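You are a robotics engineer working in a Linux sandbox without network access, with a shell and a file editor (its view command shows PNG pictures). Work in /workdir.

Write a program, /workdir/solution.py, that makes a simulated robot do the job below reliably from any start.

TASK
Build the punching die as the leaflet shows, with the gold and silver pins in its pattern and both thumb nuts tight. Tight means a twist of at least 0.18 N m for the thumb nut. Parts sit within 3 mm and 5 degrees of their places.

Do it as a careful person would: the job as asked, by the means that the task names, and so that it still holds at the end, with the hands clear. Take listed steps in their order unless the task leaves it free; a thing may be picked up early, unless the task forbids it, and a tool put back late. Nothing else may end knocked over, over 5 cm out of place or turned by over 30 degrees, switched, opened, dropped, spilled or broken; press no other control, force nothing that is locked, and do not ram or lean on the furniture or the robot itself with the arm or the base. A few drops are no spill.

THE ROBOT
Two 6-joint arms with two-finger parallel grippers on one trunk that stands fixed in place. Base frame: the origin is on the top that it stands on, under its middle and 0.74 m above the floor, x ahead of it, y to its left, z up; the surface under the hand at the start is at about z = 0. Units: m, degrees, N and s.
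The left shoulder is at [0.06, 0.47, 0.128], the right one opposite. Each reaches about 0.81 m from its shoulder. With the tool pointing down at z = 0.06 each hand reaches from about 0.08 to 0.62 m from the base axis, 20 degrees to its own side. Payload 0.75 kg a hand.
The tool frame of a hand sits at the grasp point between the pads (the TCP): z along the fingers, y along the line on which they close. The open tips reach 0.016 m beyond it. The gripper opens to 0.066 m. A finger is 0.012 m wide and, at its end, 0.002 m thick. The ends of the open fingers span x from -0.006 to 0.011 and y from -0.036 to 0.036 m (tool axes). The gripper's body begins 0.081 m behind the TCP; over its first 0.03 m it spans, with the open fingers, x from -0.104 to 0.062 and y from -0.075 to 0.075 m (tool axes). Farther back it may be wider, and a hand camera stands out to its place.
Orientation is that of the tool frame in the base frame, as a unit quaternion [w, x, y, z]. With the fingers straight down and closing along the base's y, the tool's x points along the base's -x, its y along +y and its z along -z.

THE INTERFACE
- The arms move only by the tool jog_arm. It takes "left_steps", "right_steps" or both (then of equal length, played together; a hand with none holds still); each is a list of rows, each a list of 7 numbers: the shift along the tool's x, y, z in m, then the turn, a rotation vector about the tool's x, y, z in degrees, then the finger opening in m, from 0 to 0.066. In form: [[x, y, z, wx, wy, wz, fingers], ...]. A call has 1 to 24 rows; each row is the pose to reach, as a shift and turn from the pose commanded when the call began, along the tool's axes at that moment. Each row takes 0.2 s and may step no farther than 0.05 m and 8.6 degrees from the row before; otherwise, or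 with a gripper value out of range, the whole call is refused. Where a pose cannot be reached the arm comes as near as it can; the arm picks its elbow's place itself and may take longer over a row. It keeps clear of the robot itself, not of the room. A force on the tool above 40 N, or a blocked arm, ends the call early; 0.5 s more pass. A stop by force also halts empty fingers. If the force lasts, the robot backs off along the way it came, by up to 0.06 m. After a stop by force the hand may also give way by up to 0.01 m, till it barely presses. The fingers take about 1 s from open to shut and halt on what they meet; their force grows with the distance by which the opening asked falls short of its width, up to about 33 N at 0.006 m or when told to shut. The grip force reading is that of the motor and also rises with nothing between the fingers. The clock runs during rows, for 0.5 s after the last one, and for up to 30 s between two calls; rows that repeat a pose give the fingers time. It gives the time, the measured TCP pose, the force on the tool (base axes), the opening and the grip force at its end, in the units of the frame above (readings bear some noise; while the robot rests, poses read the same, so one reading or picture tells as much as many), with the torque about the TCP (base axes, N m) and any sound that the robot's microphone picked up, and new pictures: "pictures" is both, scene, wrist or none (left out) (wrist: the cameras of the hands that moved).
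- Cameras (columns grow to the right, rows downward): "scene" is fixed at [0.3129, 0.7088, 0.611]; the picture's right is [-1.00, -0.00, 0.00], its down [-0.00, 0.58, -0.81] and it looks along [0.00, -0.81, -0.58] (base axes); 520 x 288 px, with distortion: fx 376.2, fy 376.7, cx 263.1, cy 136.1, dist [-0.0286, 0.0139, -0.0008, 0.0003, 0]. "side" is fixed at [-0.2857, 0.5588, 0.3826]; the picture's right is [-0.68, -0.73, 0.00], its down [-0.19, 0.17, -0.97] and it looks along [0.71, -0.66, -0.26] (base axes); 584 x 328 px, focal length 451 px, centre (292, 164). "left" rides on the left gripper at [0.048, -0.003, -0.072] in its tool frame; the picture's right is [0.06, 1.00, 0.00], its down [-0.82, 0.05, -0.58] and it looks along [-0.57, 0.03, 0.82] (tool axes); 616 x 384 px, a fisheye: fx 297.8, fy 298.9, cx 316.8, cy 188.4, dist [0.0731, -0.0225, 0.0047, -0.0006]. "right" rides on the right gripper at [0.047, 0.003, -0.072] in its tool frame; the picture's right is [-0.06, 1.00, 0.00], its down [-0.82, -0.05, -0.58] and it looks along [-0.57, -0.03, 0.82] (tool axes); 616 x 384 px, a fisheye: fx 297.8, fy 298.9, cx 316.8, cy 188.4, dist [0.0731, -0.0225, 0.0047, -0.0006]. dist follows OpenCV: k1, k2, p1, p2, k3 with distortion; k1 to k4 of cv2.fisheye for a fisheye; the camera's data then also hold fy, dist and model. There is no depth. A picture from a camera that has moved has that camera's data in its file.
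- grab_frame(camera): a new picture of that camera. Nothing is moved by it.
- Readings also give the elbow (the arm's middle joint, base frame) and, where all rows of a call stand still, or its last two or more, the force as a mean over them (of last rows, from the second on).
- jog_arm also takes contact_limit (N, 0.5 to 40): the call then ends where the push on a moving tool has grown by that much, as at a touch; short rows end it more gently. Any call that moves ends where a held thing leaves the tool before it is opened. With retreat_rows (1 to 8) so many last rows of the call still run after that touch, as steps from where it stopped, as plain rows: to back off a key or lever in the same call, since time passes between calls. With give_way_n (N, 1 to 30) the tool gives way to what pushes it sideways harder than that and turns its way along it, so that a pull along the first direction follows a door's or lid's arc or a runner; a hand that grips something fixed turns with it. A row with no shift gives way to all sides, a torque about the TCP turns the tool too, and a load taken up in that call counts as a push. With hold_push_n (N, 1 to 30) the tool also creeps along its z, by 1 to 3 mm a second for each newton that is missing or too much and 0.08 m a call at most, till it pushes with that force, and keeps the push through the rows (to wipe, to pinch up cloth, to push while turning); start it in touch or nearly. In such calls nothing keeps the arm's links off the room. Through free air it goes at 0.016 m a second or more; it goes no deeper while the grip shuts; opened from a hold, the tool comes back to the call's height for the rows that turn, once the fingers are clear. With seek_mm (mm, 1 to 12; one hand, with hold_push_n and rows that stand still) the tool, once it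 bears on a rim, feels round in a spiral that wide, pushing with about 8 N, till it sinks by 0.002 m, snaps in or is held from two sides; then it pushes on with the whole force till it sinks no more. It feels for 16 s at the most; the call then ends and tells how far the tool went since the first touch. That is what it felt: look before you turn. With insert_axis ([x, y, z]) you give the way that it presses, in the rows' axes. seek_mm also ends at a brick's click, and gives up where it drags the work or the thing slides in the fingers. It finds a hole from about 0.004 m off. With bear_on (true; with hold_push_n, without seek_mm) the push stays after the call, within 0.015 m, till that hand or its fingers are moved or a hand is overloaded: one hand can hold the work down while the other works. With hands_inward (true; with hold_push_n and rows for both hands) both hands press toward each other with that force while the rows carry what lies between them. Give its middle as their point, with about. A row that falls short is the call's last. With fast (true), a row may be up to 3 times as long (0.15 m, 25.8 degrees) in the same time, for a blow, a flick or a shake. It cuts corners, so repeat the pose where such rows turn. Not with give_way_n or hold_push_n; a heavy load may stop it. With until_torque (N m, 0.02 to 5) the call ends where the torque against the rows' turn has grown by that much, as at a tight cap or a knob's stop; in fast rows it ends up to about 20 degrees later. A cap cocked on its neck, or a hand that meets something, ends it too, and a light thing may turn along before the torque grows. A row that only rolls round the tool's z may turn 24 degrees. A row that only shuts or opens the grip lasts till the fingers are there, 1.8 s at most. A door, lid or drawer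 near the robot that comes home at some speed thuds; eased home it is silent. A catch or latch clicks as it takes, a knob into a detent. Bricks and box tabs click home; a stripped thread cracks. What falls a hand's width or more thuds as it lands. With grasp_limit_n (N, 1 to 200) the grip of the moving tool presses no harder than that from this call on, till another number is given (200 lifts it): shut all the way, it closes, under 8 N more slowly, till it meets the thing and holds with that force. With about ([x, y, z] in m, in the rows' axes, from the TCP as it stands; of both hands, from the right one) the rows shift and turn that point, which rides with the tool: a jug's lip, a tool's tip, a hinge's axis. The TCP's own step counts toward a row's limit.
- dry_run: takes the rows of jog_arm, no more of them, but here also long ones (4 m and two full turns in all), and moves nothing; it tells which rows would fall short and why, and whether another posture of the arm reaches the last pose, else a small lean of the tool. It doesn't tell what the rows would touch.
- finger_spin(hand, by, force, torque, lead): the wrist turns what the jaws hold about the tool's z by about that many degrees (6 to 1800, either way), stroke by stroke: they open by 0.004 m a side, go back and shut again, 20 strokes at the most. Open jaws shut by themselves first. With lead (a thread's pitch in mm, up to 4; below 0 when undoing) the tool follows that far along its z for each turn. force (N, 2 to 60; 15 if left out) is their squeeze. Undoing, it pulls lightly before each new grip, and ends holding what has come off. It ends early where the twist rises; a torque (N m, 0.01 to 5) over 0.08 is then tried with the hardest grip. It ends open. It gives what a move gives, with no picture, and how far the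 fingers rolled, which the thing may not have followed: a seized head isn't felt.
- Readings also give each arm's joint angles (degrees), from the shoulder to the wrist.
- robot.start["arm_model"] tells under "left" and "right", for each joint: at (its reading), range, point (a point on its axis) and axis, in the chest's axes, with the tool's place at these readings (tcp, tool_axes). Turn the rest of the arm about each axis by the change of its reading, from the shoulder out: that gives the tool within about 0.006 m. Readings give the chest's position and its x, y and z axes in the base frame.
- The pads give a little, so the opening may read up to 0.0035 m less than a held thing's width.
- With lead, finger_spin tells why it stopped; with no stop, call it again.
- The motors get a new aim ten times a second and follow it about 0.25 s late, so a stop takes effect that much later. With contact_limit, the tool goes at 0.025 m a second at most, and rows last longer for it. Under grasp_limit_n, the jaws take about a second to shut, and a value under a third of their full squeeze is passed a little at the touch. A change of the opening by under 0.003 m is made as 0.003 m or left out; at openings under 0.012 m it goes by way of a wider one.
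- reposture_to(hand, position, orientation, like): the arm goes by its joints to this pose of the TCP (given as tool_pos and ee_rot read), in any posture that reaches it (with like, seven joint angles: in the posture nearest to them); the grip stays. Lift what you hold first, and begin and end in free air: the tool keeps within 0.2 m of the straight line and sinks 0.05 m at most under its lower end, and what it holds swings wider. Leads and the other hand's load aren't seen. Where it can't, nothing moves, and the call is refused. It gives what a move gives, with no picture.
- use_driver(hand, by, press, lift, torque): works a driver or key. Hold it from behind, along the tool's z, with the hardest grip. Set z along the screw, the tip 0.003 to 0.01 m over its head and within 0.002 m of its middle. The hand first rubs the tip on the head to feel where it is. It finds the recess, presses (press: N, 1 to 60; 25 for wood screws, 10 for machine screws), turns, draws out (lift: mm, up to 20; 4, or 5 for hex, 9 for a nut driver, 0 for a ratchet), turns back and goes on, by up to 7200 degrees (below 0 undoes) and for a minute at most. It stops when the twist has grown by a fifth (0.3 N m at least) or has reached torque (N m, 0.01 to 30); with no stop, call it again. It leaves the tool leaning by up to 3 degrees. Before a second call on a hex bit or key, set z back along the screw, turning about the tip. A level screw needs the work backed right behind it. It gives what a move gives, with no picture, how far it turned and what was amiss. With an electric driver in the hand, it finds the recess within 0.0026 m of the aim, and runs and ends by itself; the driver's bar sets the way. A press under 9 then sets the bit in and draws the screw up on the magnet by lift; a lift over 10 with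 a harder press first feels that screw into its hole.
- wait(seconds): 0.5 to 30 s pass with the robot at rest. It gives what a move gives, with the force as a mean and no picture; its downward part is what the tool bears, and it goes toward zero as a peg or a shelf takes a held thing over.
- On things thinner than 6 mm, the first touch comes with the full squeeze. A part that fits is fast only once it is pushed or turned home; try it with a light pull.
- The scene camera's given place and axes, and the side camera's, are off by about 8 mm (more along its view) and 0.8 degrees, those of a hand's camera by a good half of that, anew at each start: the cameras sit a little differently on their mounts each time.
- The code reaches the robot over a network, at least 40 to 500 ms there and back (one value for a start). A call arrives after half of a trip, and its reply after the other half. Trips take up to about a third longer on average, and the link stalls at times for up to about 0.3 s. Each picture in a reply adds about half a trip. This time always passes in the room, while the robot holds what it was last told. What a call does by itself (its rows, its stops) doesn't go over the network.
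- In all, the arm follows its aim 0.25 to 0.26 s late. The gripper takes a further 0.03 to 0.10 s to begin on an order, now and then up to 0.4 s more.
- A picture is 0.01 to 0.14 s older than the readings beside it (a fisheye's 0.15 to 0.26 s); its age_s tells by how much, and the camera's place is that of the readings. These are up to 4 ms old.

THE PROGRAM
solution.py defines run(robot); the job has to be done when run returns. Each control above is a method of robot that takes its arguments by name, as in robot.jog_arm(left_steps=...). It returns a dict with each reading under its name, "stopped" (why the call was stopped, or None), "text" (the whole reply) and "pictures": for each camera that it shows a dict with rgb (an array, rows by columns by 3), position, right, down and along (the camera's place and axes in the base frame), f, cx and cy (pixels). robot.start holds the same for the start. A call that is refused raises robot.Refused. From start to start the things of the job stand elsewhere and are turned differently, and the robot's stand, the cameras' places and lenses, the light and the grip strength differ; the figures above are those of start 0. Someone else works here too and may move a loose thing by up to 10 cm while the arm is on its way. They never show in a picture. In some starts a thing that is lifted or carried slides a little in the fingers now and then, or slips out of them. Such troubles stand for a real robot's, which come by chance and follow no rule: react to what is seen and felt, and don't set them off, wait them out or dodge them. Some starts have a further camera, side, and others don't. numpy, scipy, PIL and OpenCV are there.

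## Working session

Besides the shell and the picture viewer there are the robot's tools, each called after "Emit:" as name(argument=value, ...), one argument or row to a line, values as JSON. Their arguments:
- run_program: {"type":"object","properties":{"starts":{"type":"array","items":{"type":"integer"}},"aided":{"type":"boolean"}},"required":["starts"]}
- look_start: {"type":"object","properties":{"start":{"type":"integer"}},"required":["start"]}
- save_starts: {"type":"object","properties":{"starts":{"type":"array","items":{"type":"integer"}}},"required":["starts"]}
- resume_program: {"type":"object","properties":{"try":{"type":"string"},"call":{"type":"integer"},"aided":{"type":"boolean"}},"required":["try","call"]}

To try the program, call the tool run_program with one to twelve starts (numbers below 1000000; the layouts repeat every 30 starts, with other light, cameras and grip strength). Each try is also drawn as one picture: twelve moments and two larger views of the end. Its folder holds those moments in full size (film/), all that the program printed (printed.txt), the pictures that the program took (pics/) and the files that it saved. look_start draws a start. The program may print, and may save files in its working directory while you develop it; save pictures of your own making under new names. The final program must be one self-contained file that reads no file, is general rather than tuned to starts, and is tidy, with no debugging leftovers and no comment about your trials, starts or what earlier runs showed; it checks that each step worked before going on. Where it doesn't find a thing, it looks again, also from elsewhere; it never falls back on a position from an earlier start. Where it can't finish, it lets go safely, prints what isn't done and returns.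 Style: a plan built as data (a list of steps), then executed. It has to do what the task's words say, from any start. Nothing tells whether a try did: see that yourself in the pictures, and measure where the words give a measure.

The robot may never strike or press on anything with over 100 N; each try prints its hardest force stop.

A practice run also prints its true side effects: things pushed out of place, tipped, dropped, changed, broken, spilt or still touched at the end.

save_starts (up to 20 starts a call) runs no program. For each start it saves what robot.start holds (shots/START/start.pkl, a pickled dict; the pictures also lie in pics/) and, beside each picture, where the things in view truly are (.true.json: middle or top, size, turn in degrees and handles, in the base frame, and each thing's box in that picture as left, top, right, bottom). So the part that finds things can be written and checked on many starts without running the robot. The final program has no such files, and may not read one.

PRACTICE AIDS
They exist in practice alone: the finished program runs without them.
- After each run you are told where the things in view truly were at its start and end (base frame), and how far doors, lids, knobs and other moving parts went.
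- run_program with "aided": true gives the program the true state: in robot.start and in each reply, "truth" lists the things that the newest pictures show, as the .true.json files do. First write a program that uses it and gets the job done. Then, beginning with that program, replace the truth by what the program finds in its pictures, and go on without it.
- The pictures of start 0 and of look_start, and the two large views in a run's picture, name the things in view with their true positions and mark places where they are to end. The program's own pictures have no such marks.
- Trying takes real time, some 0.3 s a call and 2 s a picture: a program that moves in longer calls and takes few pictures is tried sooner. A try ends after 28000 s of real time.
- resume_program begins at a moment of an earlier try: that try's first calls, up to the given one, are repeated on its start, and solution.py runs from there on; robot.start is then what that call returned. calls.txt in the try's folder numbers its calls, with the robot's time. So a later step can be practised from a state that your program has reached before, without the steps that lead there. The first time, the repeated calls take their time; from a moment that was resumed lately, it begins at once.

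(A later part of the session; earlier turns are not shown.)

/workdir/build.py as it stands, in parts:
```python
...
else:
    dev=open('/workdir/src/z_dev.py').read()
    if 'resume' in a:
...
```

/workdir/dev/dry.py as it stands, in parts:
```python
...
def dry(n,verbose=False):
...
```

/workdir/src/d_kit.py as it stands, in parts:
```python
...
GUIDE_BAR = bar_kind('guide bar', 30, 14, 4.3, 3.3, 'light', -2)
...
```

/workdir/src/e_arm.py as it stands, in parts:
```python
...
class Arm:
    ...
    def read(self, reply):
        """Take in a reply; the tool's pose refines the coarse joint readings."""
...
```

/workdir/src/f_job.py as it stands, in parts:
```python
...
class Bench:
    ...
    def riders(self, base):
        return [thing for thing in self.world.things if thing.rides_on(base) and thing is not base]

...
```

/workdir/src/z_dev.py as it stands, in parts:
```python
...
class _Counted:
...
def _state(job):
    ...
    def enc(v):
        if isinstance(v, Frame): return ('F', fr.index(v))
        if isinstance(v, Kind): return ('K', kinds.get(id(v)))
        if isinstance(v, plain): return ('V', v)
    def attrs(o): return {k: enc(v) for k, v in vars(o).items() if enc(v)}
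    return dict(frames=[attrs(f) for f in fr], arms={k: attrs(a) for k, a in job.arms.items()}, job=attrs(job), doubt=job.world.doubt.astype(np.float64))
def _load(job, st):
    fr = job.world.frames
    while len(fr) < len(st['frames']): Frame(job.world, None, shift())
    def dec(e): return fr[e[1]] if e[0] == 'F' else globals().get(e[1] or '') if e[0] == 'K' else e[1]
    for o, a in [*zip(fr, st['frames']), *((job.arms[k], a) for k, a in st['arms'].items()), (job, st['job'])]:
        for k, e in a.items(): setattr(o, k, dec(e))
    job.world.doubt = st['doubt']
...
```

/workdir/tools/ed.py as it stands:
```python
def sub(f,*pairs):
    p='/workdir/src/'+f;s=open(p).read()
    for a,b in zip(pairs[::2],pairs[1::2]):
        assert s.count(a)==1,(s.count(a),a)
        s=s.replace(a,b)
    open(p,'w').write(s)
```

Emit:
run_program(
  starts=[9,1,104,105,106,107,108,109,110,111,112,113],
)

```text
start 9: the program ran to its end; ended at 115 s after 51 calls; force stops 0; side effects: die spacer0 is still touched; picture: runs/030_start9/film.png
truly, at the start (base frame, m): guide bar middle [0.279, -0.278, 0.019], turned 13.0 degrees; pin carrier middle [0.303, -0.383, 0.016], turned 13.0 degrees; pressure bar middle [0.291, -0.332, 0.016], turned 13.0 degrees; long punch pin middle [0.376, 0.061, 0.032], turned -87.0 degrees; short punch pin middle [0.374, 0.097, 0.03], turned -87.0 degrees; long punch pin middle [0.378, 0.025, 0.032], turned -87.0 degrees; short punch pin middle [0.379, -0.011, 0.03], turned -87.0 degrees; short punch pin middle [0.385, -0.118, 0.03], turned -87.0 degrees; long punch pin middle [0.381, -0.046, 0.032], turned -87.0 degrees; short punch pin middle [0.387, -0.154, 0.03], turned -87.0 degrees; long punch pin middle [0.383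, -0.082, 0.032], turned -87.0 degrees; brass spacer middle [0.22, 0.259, 0.021], turned -90.0 degrees; urethane buffer middle [0.28, 0.258, 0.02], turned -90.0 degrees; brass spacer middle [0.22, 0.199, 0.021], turned -90.0 degrees; urethane buffer middle [0.28, 0.198, 0.02], turned -90.0 degrees; thumb nut middle [0.34, 0.258, 0.017], turned 90.0 degrees
truly, at the end (base frame, m): guide bar middle [0.279, -0.278, 0.019], turned 13.0 degrees; pin carrier middle [0.303, -0.383, 0.016], turned 13.0 degrees; pressure bar middle [0.291, -0.332, 0.016], turned 13.0 degrees; long punch pin middle [0.376, 0.061, 0.032], turned -87.0 degrees; short punch pin middle [0.374, 0.097, 0.03], turned -87.0 degrees; long punch pin middle [0.378, 0.025, 0.032], turned -87.0 degrees; short punch pin middle [0.379, -0.011, 0.03], turned -87.0 degrees; short punch pin middle [0.385, -0.118, 0.03], turned -87.0 degrees; long punch pin middle [0.381, -0.046, 0.032], turned -87.0 degrees; short punch pin middle [0.387, -0.154, 0.03], turned -87.0 degrees; long punch pin middle [0.383, -0.082, 0.032], turned -87.0 degrees; brass spacer middle [0.221, 0.257, 0.065], turned -91.0 degrees; urethane buffer middle [0.28, 0.258, 0.02], turned -90.0 degrees; brass spacer middle [0.22, 0.199, 0.021], turned -90.0 degrees; urethane buffer middle [0.28, 0.198, 0.02], turned -90.0 degrees; thumb nut middle [0.34, 0.258, 0.017], turned 90.0 degrees
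failed at 10 mount spacer left PicklingError("Can't pickle <class '<run_path>.Thing'>: import of module '<run_path>' failed")

start 1: the program ran to its end; ended at 121 s after 54 calls; force stops 0; side effects: die spacer0 is still touched; picture: runs/030_start1/film.png
truly, at the start (base frame, m): guide bar middle [0.341, -0.289, 0.019], turned -26.0 degrees; pin carrier middle [0.293, -0.386, 0.016], turned -26.0 degrees; pressure bar middle [0.317, -0.338, 0.016], turned -26.0 degrees; long punch pin middle [0.399, 0.08, 0.032], turned -84.0 degrees; short punch pin middle [0.396, 0.116, 0.03], turned -84.0 degrees; long punch pin middle [0.403, 0.045, 0.032], turned -84.0 degrees; short punch pin middle [0.407, 0.009, 0.03], turned -84.0 degrees; short punch pin middle [0.418, -0.099, 0.03], turned -84.0 degrees; long punch pin middle [0.41, -0.027, 0.032], turned -84.0 degrees; short punch pin middle [0.421, -0.134, 0.03], turned -84.0 degrees; long punch pin middle [0.414, -0.063, 0.032], turned -84.0 degrees; brass spacer middle [0.265, 0.296, 0.021], turned -114.0 degrees; urethane buffer middle [0.32, 0.272, 0.02], turned -114.0 degrees; brass spacer middle [0.241, 0.242, 0.021], turned -114.0 degrees; urethane buffer middle [0.295, 0.217, 0.02], turned -114.0 degrees; thumb nut middle [0.375, 0.247, 0.017], turned 66.0 degrees
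truly, at the end (base frame, m): guide bar middle [0.341, -0.289, 0.019], turned -26.0 degrees; pin carrier middle [0.293, -0.386, 0.016], turned -26.0 degrees; pressure bar middle [0.317, -0.338, 0.016], turned -26.0 degrees; long punch pin middle [0.399, 0.08, 0.032], turned -84.0 degrees; short punch pin middle [0.396, 0.116, 0.03], turned -84.0 degrees; long punch pin middle [0.403, 0.045, 0.032], turned -84.0 degrees; short punch pin middle [0.407, 0.009, 0.03], turned -84.0 degrees; long punch pin middle [0.41, -0.027, 0.032], turned -84.0 degrees; short punch pin middle [0.421, -0.134, 0.03], turned -84.0 degrees; long punch pin middle [0.414, -0.063, 0.032], turned -84.0 degrees; brass spacer middle [0.264, 0.296, 0.058], turned -111.0 degrees; urethane buffer middle [0.319, 0.271, 0.02], turned -114.0 degrees; brass spacer middle [0.24, 0.241, 0.021], turned -114.0 degrees; urethane buffer middle [0.295, 0.217, 0.02], turned -114.0 degrees; thumb nut middle [0.374, 0.247, 0.017], turned 66.0 degrees; thumb nut middle [0.35, 0.192, 0.017], turned 66.0 degrees
failed at 10 mount spacer left PicklingError("Can't pickle <class '<run_path>.Thing'>: import of module '<run_path>' failed")

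start 104: the program ran to its end; ended at 115 s after 53 calls; force stops 0; side effects: die spacer0 is still touched; picture: runs/030_start104/film.png
truly, at the start (base frame, m): guide bar middle [0.365, -0.26, 0.019], turned -4.0 degrees; pin carrier middle [0.357, -0.368, 0.016], turned -4.0 degrees; pressure bar middle [0.361, -0.315, 0.016], turned -4.0 degrees; long punch pin middle [0.402, 0.08, 0.032], turned -75.0 degrees; short punch pin middle [0.393, 0.115, 0.03], turned -75.0 degrees; long punch pin middle [0.411, 0.045, 0.032], turned -75.0 degrees; short punch pin middle [0.42, 0.011, 0.03], turned -75.0 degrees; short punch pin middle [0.447, -0.094, 0.03], turned -75.0 degrees; long punch pin middle [0.429, -0.024, 0.032], turned -75.0 degrees; short punch pin middle [0.456, -0.129, 0.03], turned -75.0 degrees; long punch pin middle [0.438, -0.059, 0.032], turned -75.0 degrees; brass spacer middle [0.283, 0.246, 0.021], turned -67.0 degrees; urethane buffer middle [0.338, 0.269, 0.02], turned -67.0 degrees; brass spacer middle [0.306, 0.191, 0.021], turned -67.0 degrees; urethane buffer middle [0.361, 0.214, 0.02], turned -67.0 degrees; thumb nut middle [0.393, 0.293, 0.017], turned 113.0 degrees
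truly, at the end (base frame, m): guide bar middle [0.365, -0.26, 0.019], turned -4.0 degrees; pin carrier middle [0.357, -0.368, 0.016], turned -4.0 degrees; pressure bar middle [0.361, -0.315, 0.016], turned -4.0 degrees; long punch pin middle [0.402, 0.08, 0.032], turned -75.0 degrees; short punch pin middle [0.393, 0.115, 0.03], turned -75.0 degrees; long punch pin middle [0.411, 0.045, 0.032], turned -75.0 degrees; short punch pin middle [0.42, 0.011, 0.03], turned -75.0 degrees; short punch pin middle [0.447, -0.094, 0.03], turned -75.0 degrees; long punch pin middle [0.429, -0.024, 0.032], turned -75.0 degrees; short punch pin middle [0.456, -0.129, 0.03], turned -75.0 degrees; long punch pin middle [0.438, -0.059, 0.032], turned -75.0 degrees; brass spacer middle [0.283, 0.246, 0.062], turned -67.0 degrees; urethane buffer middle [0.338, 0.269, 0.02], turned -67.0 degrees; brass spacer middle [0.306, 0.191, 0.021], turned -67.0 degrees; urethane buffer middle [0.361, 0.214, 0.02], turned -67.0 degrees; thumb nut middle [0.393, 0.293, 0.017], turned 113.0 degrees
failed at 10 mount spacer left PicklingError("Can't pickle <class '<run_path>.Thing'>: import of module '<run_path>' failed")

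start 105: the program ran to its end; ended at 127 s after 53 calls; force stops 0; side effects: die spacer0 is still touched; picture: runs/030_start105/film.png
truly, at the start (base frame, m): guide bar middle [0.314, -0.273, 0.019], turned 19.0 degrees; pin carrier middle [0.349, -0.375, 0.016], turned 19.0 degrees; pressure bar middle [0.332, -0.325, 0.016], turned 19.0 degrees; long punch pin middle [0.443, 0.053, 0.032], turned -86.0 degrees; short punch pin middle [0.441, 0.089, 0.03], turned -86.0 degrees; long punch pin middle [0.446, 0.017, 0.032], turned -86.0 degrees; short punch pin middle [0.449, -0.019, 0.03], turned -86.0 degrees; short punch pin middle [0.456, -0.126, 0.03], turned -86.0 degrees; long punch pin middle [0.451, -0.055, 0.032], turned -86.0 degrees; short punch pin middle [0.459, -0.162, 0.03], turned -86.0 degrees; long punch pin middle [0.454, -0.091, 0.032], turned -86.0 degrees; brass spacer middle [0.305, 0.291, 0.021], turned -96.0 degrees; urethane buffer middle [0.364, 0.284, 0.02], turned -96.0 degrees; brass spacer middle [0.298, 0.231, 0.021], turned -96.0 degrees; urethane buffer middle [0.358, 0.225, 0.02], turned -96.0 degrees; thumb nut middle [0.424, 0.278, 0.017], turned 84.0 degrees
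truly, at the end (base frame, m): guide bar middle [0.314, -0.273, 0.019], turned 19.0 degrees; pin carrier middle [0.349, -0.375, 0.016], turned 19.0 degrees; pressure bar middle [0.332, -0.325, 0.016], turned 19.0 degrees; long punch pin middle [0.443, 0.053, 0.032], turned -86.0 degrees; short punch pin middle [0.441, 0.089, 0.03], turned -86.0 degrees; long punch pin middle [0.446, 0.017, 0.032], turned -86.0 degrees; short punch pin middle [0.449, -0.019, 0.03], turned -86.0 degrees; short punch pin middle [0.456, -0.126, 0.03], turned -86.0 degrees; long punch pin middle [0.451, -0.055, 0.032], turned -86.0 degrees; short punch pin middle [0.459, -0.162, 0.03], turned -86.0 degrees; long punch pin middle [0.454, -0.091, 0.032], turned -86.0 degrees; brass spacer middle [0.305, 0.29, 0.062], turned -96.0 degrees; urethane buffer middle [0.364, 0.284, 0.02], turned -96.0 degrees; brass spacer middle [0.298, 0.231, 0.021], turned -96.0 degrees; urethane buffer middle [0.358, 0.225, 0.02], turned -96.0 degrees; thumb nut middle [0.424, 0.278, 0.017], turned 84.0 degrees
failed at 10 mount spacer left PicklingError("Can't pickle <class '<run_path>.Thing'>: import of module '<run_path>' failed")

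start 106: the program ran to its end; ended at 129 s after 51 calls; force stops 0; side effects: die spacer0 is still touched; picture: runs/030_start106/film.png
truly, at the start (base frame, m): guide bar middle [0.314, -0.264, 0.019], turned 17.0 degrees; pin carrier middle [0.345, -0.367, 0.016], turned 17.0 degrees; pressure bar middle [0.329, -0.317, 0.016], turned 17.0 degrees; long punch pin middle [0.43, 0.053, 0.032], turned -95.0 degrees; short punch pin middle [0.433, 0.089, 0.03], turned -95.0 degrees; long punch pin middle [0.427, 0.018, 0.032], turned -95.0 degrees; short punch pin middle [0.424, -0.018, 0.03], turned -95.0 degrees; short punch pin middle [0.414, -0.126, 0.03], turned -95.0 degrees; long punch pin middle [0.42, -0.054, 0.032], turned -95.0 degrees; short punch pin middle [0.41, -0.162, 0.03], turned -95.0 degrees; long punch pin middle [0.417, -0.09, 0.032], turned -95.0 degrees; brass spacer middle [0.306, 0.262, 0.021], turned -97.0 degrees; urethane buffer middle [0.366, 0.254, 0.02], turned -97.0 degrees; brass spacer middle [0.298, 0.202, 0.021], turned -97.0 degrees; urethane buffer middle [0.358, 0.194, 0.02], turned -97.0 degrees; thumb nut middle [0.425, 0.246, 0.017], turned 83.0 degrees
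truly, at the end (base frame, m): guide bar middle [0.314, -0.264, 0.019], turned 17.0 degrees; pin carrier middle [0.345, -0.367, 0.016], turned 17.0 degrees; pressure bar middle [0.329, -0.317, 0.016], turned 17.0 degrees; long punch pin middle [0.43, 0.053, 0.032], turned -95.0 degrees; short punch pin middle [0.433, 0.089, 0.03], turned -95.0 degrees; long punch pin middle [0.427, 0.018, 0.032], turned -95.0 degrees; short punch pin middle [0.424, -0.018, 0.03], turned -95.0 degrees; short punch pin middle [0.414, -0.126, 0.03], turned -95.0 degrees; long punch pin middle [0.42, -0.054, 0.032], turned -95.0 degrees; short punch pin middle [0.41, -0.162, 0.03], turned -95.0 degrees; long punch pin middle [0.417, -0.09, 0.032], turned -95.0 degrees; brass spacer middle [0.307, 0.261, 0.063], turned -97.0 degrees; urethane buffer middle [0.366, 0.254, 0.02], turned -97.0 degrees; brass spacer middle [0.298, 0.202, 0.021], turned -97.0 degrees; urethane buffer middle [0.358, 0.194, 0.02], turned -97.0 degrees; thumb nut middle [0.425, 0.246, 0.017], turned 83.0 degrees
failed at 10 mount spacer left PicklingError("Can't pickle <class '<run_path>.Thing'>: import of module '<run_path>' failed")

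start 107: the program ran to its end; ended at 111 s after 49 calls; force stops 0; side effects: die spacer0 is still touched; picture: runs/030_start107/film.png
truly, at the start (base frame, m): guide bar middle [0.378, -0.261, 0.019], turned -27.0 degrees; pin carrier middle [0.329, -0.357, 0.016], turned -27.0 degrees; pressure bar middle [0.353, -0.31, 0.016], turned -27.0 degrees; long punch pin middle [0.417, 0.077, 0.032], turned -99.0 degrees; short punch pin middle [0.423, 0.113, 0.03], turned -99.0 degrees; long punch pin middle [0.411, 0.042, 0.032], turned -99.0 degrees; short punch pin middle [0.405, 0.006, 0.03], turned -99.0 degrees; short punch pin middle [0.388, -0.1, 0.03], turned -99.0 degrees; long punch pin middle [0.4, -0.029, 0.032], turned -99.0 degrees; short punch pin middle [0.382, -0.136, 0.03], turned -99.0 degrees; long punch pin middle [0.394, -0.065, 0.032], turned -99.0 degrees; brass spacer middle [0.28, 0.287, 0.021], turned -105.0 degrees; urethane buffer middle [0.338, 0.271, 0.02], turned -105.0 degrees; brass spacer middle [0.265, 0.229, 0.021], turned -105.0 degrees; urethane buffer middle [0.323, 0.213, 0.02], turned -105.0 degrees; thumb nut middle [0.396, 0.256, 0.017], turned 75.0 degrees
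truly, at the end (base frame, m): guide bar middle [0.378, -0.261, 0.019], turned -27.0 degrees; pin carrier middle [0.329, -0.357, 0.016], turned -27.0 degrees; pressure bar middle [0.353, -0.31, 0.016], turned -27.0 degrees; long punch pin middle [0.417, 0.077, 0.032], turned -99.0 degrees; short punch pin middle [0.423, 0.113, 0.03], turned -99.0 degrees; long punch pin middle [0.411, 0.042, 0.032], turned -99.0 degrees; short punch pin middle [0.405, 0.006, 0.03], turned -99.0 degrees; short punch pin middle [0.388, -0.1, 0.03], turned -99.0 degrees; long punch pin middle [0.4, -0.029, 0.032], turned -99.0 degrees; short punch pin middle [0.382, -0.136, 0.03], turned -99.0 degrees; long punch pin middle [0.394, -0.065, 0.032], turned -99.0 degrees; brass spacer middle [0.281, 0.285, 0.064], turned -105.0 degrees; urethane buffer middle [0.338, 0.271, 0.02], turned -105.0 degrees; brass spacer middle [0.265, 0.229, 0.021], turned -105.0 degrees; urethane buffer middle [0.323, 0.213, 0.02], turned -105.0 degrees; thumb nut middle [0.396, 0.256, 0.017], turned 75.0 degrees
failed at 10 mount spacer left PicklingError("Can't pickle <class '<run_path>.Thing'>: import of module '<run_path>' failed")

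start 108: the program ran to its end; ended at 120 s after 52 calls; force stops 0; side effects: die spacer0 is still touched; picture: runs/030_start108/film.png
truly, at the start (base frame, m): guide bar middle [0.305, -0.259, 0.019], turned -14.0 degrees; pin carrier middle [0.279, -0.364, 0.016], turned -14.0 degrees; pressure bar middle [0.292, -0.312, 0.016], turned -14.0 degrees; long punch pin middle [0.437, 0.071, 0.032], turned -87.0 degrees; short punch pin middle [0.435, 0.107, 0.03], turned -87.0 degrees; long punch pin middle [0.438, 0.035, 0.032], turned -87.0 degrees; short punch pin middle [0.44, -0.001, 0.03], turned -87.0 degrees; short punch pin middle [0.445, -0.109, 0.03], turned -87.0 degrees; long punch pin middle [0.442, -0.037, 0.032], turned -87.0 degrees; short punch pin middle [0.446, -0.145, 0.03], turned -87.0 degrees; long punch pin middle [0.443, -0.073, 0.032], turned -87.0 degrees; brass spacer middle [0.246, 0.282, 0.021], turned -100.0 degrees; urethane buffer middle [0.305, 0.272, 0.02], turned -100.0 degrees; brass spacer middle [0.236, 0.223, 0.021], turned -100.0 degrees; urethane buffer middle [0.295, 0.212, 0.02], turned -100.0 degrees; thumb nut middle [0.364, 0.261, 0.017], turned 80.0 degrees
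truly, at the end (base frame, m): guide bar middle [0.305, -0.259, 0.019], turned -14.0 degrees; pin carrier middle [0.279, -0.364, 0.016], turned -14.0 degrees; pressure bar middle [0.292, -0.312, 0.016], turned -14.0 degrees; long punch pin middle [0.437, 0.071, 0.032], turned -87.0 degrees; short punch pin middle [0.435, 0.107, 0.03], turned -87.0 degrees; long punch pin middle [0.438, 0.035, 0.032], turned -87.0 degrees; short punch pin middle [0.44, -0.001, 0.03], turned -87.0 degrees; short punch pin middle [0.445, -0.109, 0.03], turned -87.0 degrees; long punch pin middle [0.442, -0.037, 0.032], turned -87.0 degrees; short punch pin middle [0.446, -0.145, 0.03], turned -87.0 degrees; long punch pin middle [0.443, -0.073, 0.032], turned -87.0 degrees; brass spacer middle [0.247, 0.281, 0.063], turned -100.0 degrees; urethane buffer middle [0.305, 0.272, 0.02], turned -100.0 degrees; brass spacer middle [0.236, 0.223, 0.021], turned -100.0 degrees; urethane buffer middle [0.295, 0.212, 0.02], turned -100.0 degrees; thumb nut middle [0.364, 0.261, 0.017], turned 80.0 degrees
failed at 10 mount spacer left PicklingError("Can't pickle <class '<run_path>.Thing'>: import of module '<run_path>' failed")

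start 109: the program ran to its end; ended at 131 s after 51 calls; force stops 0; side effects: die spacer0 is still touched; picture: runs/030_start109/film.png
truly, at the start (base frame, m): guide bar middle [0.363, -0.242, 0.019], turned 12.0 degrees; pin carrier middle [0.384, -0.347, 0.016], turned 12.0 degrees; pressure bar middle [0.374, -0.296, 0.016], turned 12.0 degrees; long punch pin middle [0.388, 0.062, 0.032], turned -74.0 degrees; short punch pin middle [0.378, 0.096, 0.03], turned -74.0 degrees; long punch pin middle [0.397, 0.027, 0.032], turned -74.0 degrees; short punch pin middle [0.407, -0.007, 0.03], turned -74.0 degrees; short punch pin middle [0.437, -0.111, 0.03], turned -74.0 degrees; long punch pin middle [0.417, -0.042, 0.032], turned -74.0 degrees; short punch pin middle [0.447, -0.146, 0.03], turned -74.0 degrees; long punch pin middle [0.427, -0.077, 0.032], turned -74.0 degrees; brass spacer middle [0.282, 0.251, 0.021], turned -89.0 degrees; urethane buffer middle [0.342, 0.252, 0.02], turned -89.0 degrees; brass spacer middle [0.283, 0.191, 0.021], turned -89.0 degrees; urethane buffer middle [0.343, 0.192, 0.02], turned -89.0 degrees; thumb nut middle [0.402, 0.254, 0.017], turned 91.0 degrees
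truly, at the end (base frame, m): guide bar middle [0.363, -0.242, 0.019], turned 12.0 degrees; pin carrier middle [0.384, -0.347, 0.016], turned 12.0 degrees; pressure bar middle [0.374, -0.296, 0.016], turned 12.0 degrees; long punch pin middle [0.388, 0.062, 0.032], turned -74.0 degrees; short punch pin middle [0.378, 0.096, 0.03], turned -74.0 degrees; long punch pin middle [0.397, 0.027, 0.032], turned -74.0 degrees; short punch pin middle [0.407, -0.007, 0.03], turned -74.0 degrees; short punch pin middle [0.437, -0.111, 0.03], turned -74.0 degrees; long punch pin middle [0.417, -0.042, 0.032], turned -74.0 degrees; short punch pin middle [0.447, -0.146, 0.03], turned -74.0 degrees; long punch pin middle [0.427, -0.077, 0.032], turned -74.0 degrees; brass spacer middle [0.284, 0.25, 0.062], turned -88.0 degrees; urethane buffer middle [0.342, 0.252, 0.02], turned -89.0 degrees; brass spacer middle [0.283, 0.191, 0.021], turned -89.0 degrees; urethane buffer middle [0.343, 0.192, 0.02], turned -89.0 degrees; thumb nut middle [0.402, 0.254, 0.017], turned 91.0 degrees
failed at 10 mount spacer left PicklingError("Can't pickle <class '<run_path>.Thing'>: import of module '<run_path>' failed")

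start 110: the program ran to its end; ended at 120 s after 53 calls; force stops 0; side effects: die spacer0 is still touched; picture: runs/030_start110/film.png
truly, at the start (base frame, m): guide bar middle [0.313, -0.231, 0.019], turned -9.0 degrees; pin carrier middle [0.296, -0.338, 0.016], turned -9.0 degrees; pressure bar middle [0.304, -0.286, 0.016], turned -9.0 degrees; long punch pin middle [0.412, 0.058, 0.032], turned -81.0 degrees; short punch pin middle [0.406, 0.093, 0.03], turned -81.0 degrees; long punch pin middle [0.417, 0.022, 0.032], turned -81.0 degrees; short punch pin middle [0.423, -0.013, 0.03], turned -81.0 degrees; short punch pin middle [0.44, -0.12, 0.03], turned -81.0 degrees; long punch pin middle [0.428, -0.049, 0.032], turned -81.0 degrees; short punch pin middle [0.445, -0.156, 0.03], turned -81.0 degrees; long punch pin middle [0.434, -0.084, 0.032], turned -81.0 degrees; brass spacer middle [0.259, 0.245, 0.021], turned -100.0 degrees; urethane buffer middle [0.318, 0.235, 0.02], turned -100.0 degrees; brass spacer middle [0.248, 0.186, 0.021], turned -100.0 degrees; urethane buffer middle [0.307, 0.176, 0.02], turned -100.0 degrees; thumb nut middle [0.377, 0.225, 0.017], turned 80.0 degrees
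truly, at the end (base frame, m): guide bar middle [0.313, -0.231, 0.019], turned -9.0 degrees; pin carrier middle [0.296, -0.338, 0.016], turned -9.0 degrees; pressure bar middle [0.304, -0.286, 0.016], turned -9.0 degrees; long punch pin middle [0.412, 0.058, 0.032], turned -81.0 degrees; short punch pin middle [0.406, 0.093, 0.03], turned -81.0 degrees; long punch pin middle [0.417, 0.022, 0.032], turned -81.0 degrees; short punch pin middle [0.423, -0.013, 0.03], turned -81.0 degrees; short punch pin middle [0.44, -0.12, 0.03], turned -81.0 degrees; long punch pin middle [0.428, -0.049, 0.032], turned -81.0 degrees; short punch pin middle [0.445, -0.156, 0.03], turned -81.0 degrees; long punch pin middle [0.434, -0.084, 0.032], turned -81.0 degrees; brass spacer middle [0.261, 0.245, 0.062], turned -100.0 degrees; urethane buffer middle [0.318, 0.235, 0.02], turned -100.0 degrees; brass spacer middle [0.248, 0.186, 0.021], turned -100.0 degrees; urethane buffer middle [0.307, 0.176, 0.02], turned -100.0 degrees; thumb nut middle [0.377, 0.225, 0.017], turned 80.0 degrees
failed at 10 mount spacer left PicklingError("Can't pickle <class '<run_path>.Thing'>: import of module '<run_path>' failed")

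start 111: the program ran to its end; ended at 140 s after 53 calls; force stops 0; side effects: die spacer0 is still touched; picture: runs/030_start111/film.png
truly, at the start (base frame, m): guide bar middle [0.323, -0.246, 0.019], turned 3.0 degrees; pin carrier middle [0.328, -0.354, 0.016], turned 3.0 degrees; pressure bar middle [0.326, -0.301, 0.016], turned 3.0 degrees; long punch pin middle [0.427, 0.042, 0.032], turned -102.0 degrees; short punch pin middle [0.435, 0.077, 0.03], turned -102.0 degrees; long punch pin middle [0.42, 0.006, 0.032], turned -102.0 degrees; short punch pin middle [0.413, -0.029, 0.03], turned -102.0 degrees; short punch pin middle [0.391, -0.135, 0.03], turned -102.0 degrees; long punch pin middle [0.405, -0.064, 0.032], turned -102.0 degrees; short punch pin middle [0.383, -0.17, 0.03], turned -102.0 degrees; long punch pin middle [0.398, -0.099, 0.032], turned -102.0 degrees; brass spacer middle [0.309, 0.293, 0.021], turned -100.0 degrees; urethane buffer middle [0.368, 0.283, 0.02], turned -100.0 degrees; brass spacer middle [0.298, 0.234, 0.021], turned -100.0 degrees; urethane buffer middle [0.357, 0.224, 0.02], turned -100.0 degrees; thumb nut middle [0.427, 0.272, 0.017], turned 80.0 degrees
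truly, at the end (base frame, m): guide bar middle [0.323, -0.246, 0.019], turned 3.0 degrees; pin carrier middle [0.328, -0.354, 0.016], turned 3.0 degrees; pressure bar middle [0.326, -0.301, 0.016], turned 3.0 degrees; long punch pin middle [0.427, 0.042, 0.032], turned -102.0 degrees; short punch pin middle [0.435, 0.077, 0.03], turned -102.0 degrees; long punch pin middle [0.42, 0.006, 0.032], turned -102.0 degrees; short punch pin middle [0.413, -0.029, 0.03], turned -102.0 degrees; short punch pin middle [0.391, -0.135, 0.03], turned -102.0 degrees; long punch pin middle [0.405, -0.064, 0.032], turned -102.0 degrees; short punch pin middle [0.383, -0.17, 0.03], turned -102.0 degrees; long punch pin middle [0.398, -0.099, 0.032], turned -102.0 degrees; brass spacer middle [0.309, 0.293, 0.064], turned -100.0 degrees; urethane buffer middle [0.368, 0.283, 0.02], turned -100.0 degrees; brass spacer middle [0.298, 0.234, 0.021], turned -100.0 degrees; urethane buffer middle [0.357, 0.224, 0.02], turned -100.0 degrees; thumb nut middle [0.427, 0.272, 0.017], turned 80.0 degrees
failed at 10 mount spacer left PicklingError("Can't pickle <class '<run_path>.Thing'>: import of module '<run_path>' failed")

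start 112: the program ran to its end; ended at 113 s after 50 calls; force stops 0; side effects: die spacer0 is still touched; picture: runs/030_start112/film.png
truly, at the start (base frame, m): guide bar middle [0.371, -0.255, 0.019], turned -19.0 degrees; pin carrier middle [0.335, -0.357, 0.016], turned -19.0 degrees; pressure bar middle [0.353, -0.307, 0.016], turned -19.0 degrees; long punch pin middle [0.427, 0.068, 0.032], turned -91.0 degrees; short punch pin middle [0.428, 0.104, 0.03], turned -91.0 degrees; long punch pin middle [0.426, 0.032, 0.032], turned -91.0 degrees; short punch pin middle [0.425, -0.004, 0.03], turned -91.0 degrees; short punch pin middle [0.423, -0.112, 0.03], turned -91.0 degrees; long punch pin middle [0.424, -0.04, 0.032], turned -91.0 degrees; short punch pin middle [0.422, -0.148, 0.03], turned -91.0 degrees; long punch pin middle [0.424, -0.076, 0.032], turned -91.0 degrees; brass spacer middle [0.269, 0.286, 0.021], turned -87.0 degrees; urethane buffer middle [0.329, 0.289, 0.02], turned -87.0 degrees; brass spacer middle [0.272, 0.226, 0.021], turned -87.0 degrees; urethane buffer middle [0.332, 0.229, 0.02], turned -87.0 degrees; thumb nut middle [0.389, 0.292, 0.017], turned 93.0 degrees
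truly, at the end (base frame, m): guide bar middle [0.371, -0.255, 0.019], turned -19.0 degrees; pin carrier middle [0.335, -0.357, 0.016], turned -19.0 degrees; pressure bar middle [0.353, -0.307, 0.016], turned -19.0 degrees; long punch pin middle [0.427, 0.068, 0.032], turned -91.0 degrees; short punch pin middle [0.428, 0.104, 0.03], turned -91.0 degrees; long punch pin middle [0.426, 0.032, 0.032], turned -91.0 degrees; short punch pin middle [0.425, -0.004, 0.03], turned -91.0 degrees; short punch pin middle [0.423, -0.112, 0.03], turned -91.0 degrees; long punch pin middle [0.424, -0.04, 0.032], turned -91.0 degrees; short punch pin middle [0.422, -0.148, 0.03], turned -91.0 degrees; long punch pin middle [0.424, -0.076, 0.032], turned -91.0 degrees; brass spacer middle [0.271, 0.285, 0.064], turned -86.0 degrees; urethane buffer middle [0.329, 0.289, 0.02], turned -87.0 degrees; brass spacer middle [0.272, 0.226, 0.021], turned -87.0 degrees; urethane buffer middle [0.332, 0.229, 0.02], turned -87.0 degrees; thumb nut middle [0.389, 0.292, 0.017], turned 93.0 degrees
failed at 10 mount spacer left PicklingError("Can't pickle <class '<run_path>.Thing'>: import of module '<run_path>' failed")

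start 113: the program ran to its end; ended at 111 s after 52 calls; force stops 0; side effects: die spacer0 is still touched; picture: runs/030_start113/film.png
truly, at the start (base frame, m): guide bar middle [0.312, -0.253, 0.019], turned 4.0 degrees; pin carrier middle [0.319, -0.361, 0.016], turned 4.0 degrees; pressure bar middle [0.315, -0.308, 0.016], turned 4.0 degrees; long punch pin middle [0.381, 0.051, 0.032], turned -91.0 degrees; short punch pin middle [0.382, 0.087, 0.03], turned -91.0 degrees; long punch pin middle [0.381, 0.015, 0.032], turned -91.0 degrees; short punch pin middle [0.38, -0.021, 0.03], turned -91.0 degrees; short punch pin middle [0.378, -0.129, 0.03], turned -91.0 degrees; long punch pin middle [0.38, -0.057, 0.032], turned -91.0 degrees; short punch pin middle [0.378, -0.165, 0.03], turned -91.0 degrees; long punch pin middle [0.379, -0.093, 0.032], turned -91.0 degrees; brass spacer middle [0.282, 0.257, 0.021], turned -104.0 degrees; urethane buffer middle [0.34, 0.242, 0.02], turned -104.0 degrees; brass spacer middle [0.268, 0.198, 0.021], turned -104.0 degrees; urethane buffer middle [0.326, 0.184, 0.02], turned -104.0 degrees; thumb nut middle [0.399, 0.228, 0.017], turned 76.0 degrees
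truly, at the end (base frame, m): guide bar middle [0.312, -0.253, 0.019], turned 4.0 degrees; pin carrier middle [0.319, -0.361, 0.016], turned 4.0 degrees; pressure bar middle [0.315, -0.308, 0.016], turned 4.0 degrees; long punch pin middle [0.381, 0.051, 0.032], turned -91.0 degrees; short punch pin middle [0.382, 0.087, 0.03], turned -91.0 degrees; long punch pin middle [0.381, 0.015, 0.032], turned -91.0 degrees; short punch pin middle [0.38, -0.021, 0.03], turned -91.0 degrees; short punch pin middle [0.378, -0.129, 0.03], turned -91.0 degrees; long punch pin middle [0.38, -0.057, 0.032], turned -91.0 degrees; short punch pin middle [0.378, -0.165, 0.03], turned -91.0 degrees; long punch pin middle [0.379, -0.093, 0.032], turned -91.0 degrees; brass spacer middle [0.282, 0.256, 0.062], turned -104.0 degrees; urethane buffer middle [0.34, 0.243, 0.02], turned -104.0 degrees; brass spacer middle [0.268, 0.199, 0.021], turned -104.0 degrees; urethane buffer middle [0.326, 0.184, 0.02], turned -104.0 degrees; thumb nut middle [0.398, 0.228, 0.017], turned 76.0 degrees
failed at 10 mount spacer left PicklingError("Can't pickle <class '<run_path>.Thing'>: import of module '<run_path>' failed")
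```

```bash
cd /workdir && python3 - <<'E'
import sys;sys.path.insert(0,'tools')
from ed import sub
sub('z_dev.py',"        if isinstance(v, plain): return ('V', v)\n","        if isinstance(v, tuple): return ('T', [enc(u) for u in v])\n        if isinstance(v, plain): return ('V', v)\n",
"    def dec(e): return fr[e[1]] if e[0] == 'F' else","    def dec(e): return tuple(map(dec, e[1])) if e[0] == 'T' else fr[e[1]] if e[0] == 'F' else")
E
cat > /tmp/t1.py <<'E'
__name__='x'
exec(open('/workdir/dev/dry.py').read())
res,r,job=dry(3);s=pickle.dumps(_state(job));print(res,b'Thing' in s,len(s));_load(job,pickle.loads(s));print(job.one[GUIDE_BAR].home[0],job.riders(job.die)[-1].home[0])
E
python3 /tmp/t1.py; rm -rf runs/030_*/*.png; ./build.py
```

```text
ok False 235919
None <x.Thing object at 0x7fe07b8e8550>
```

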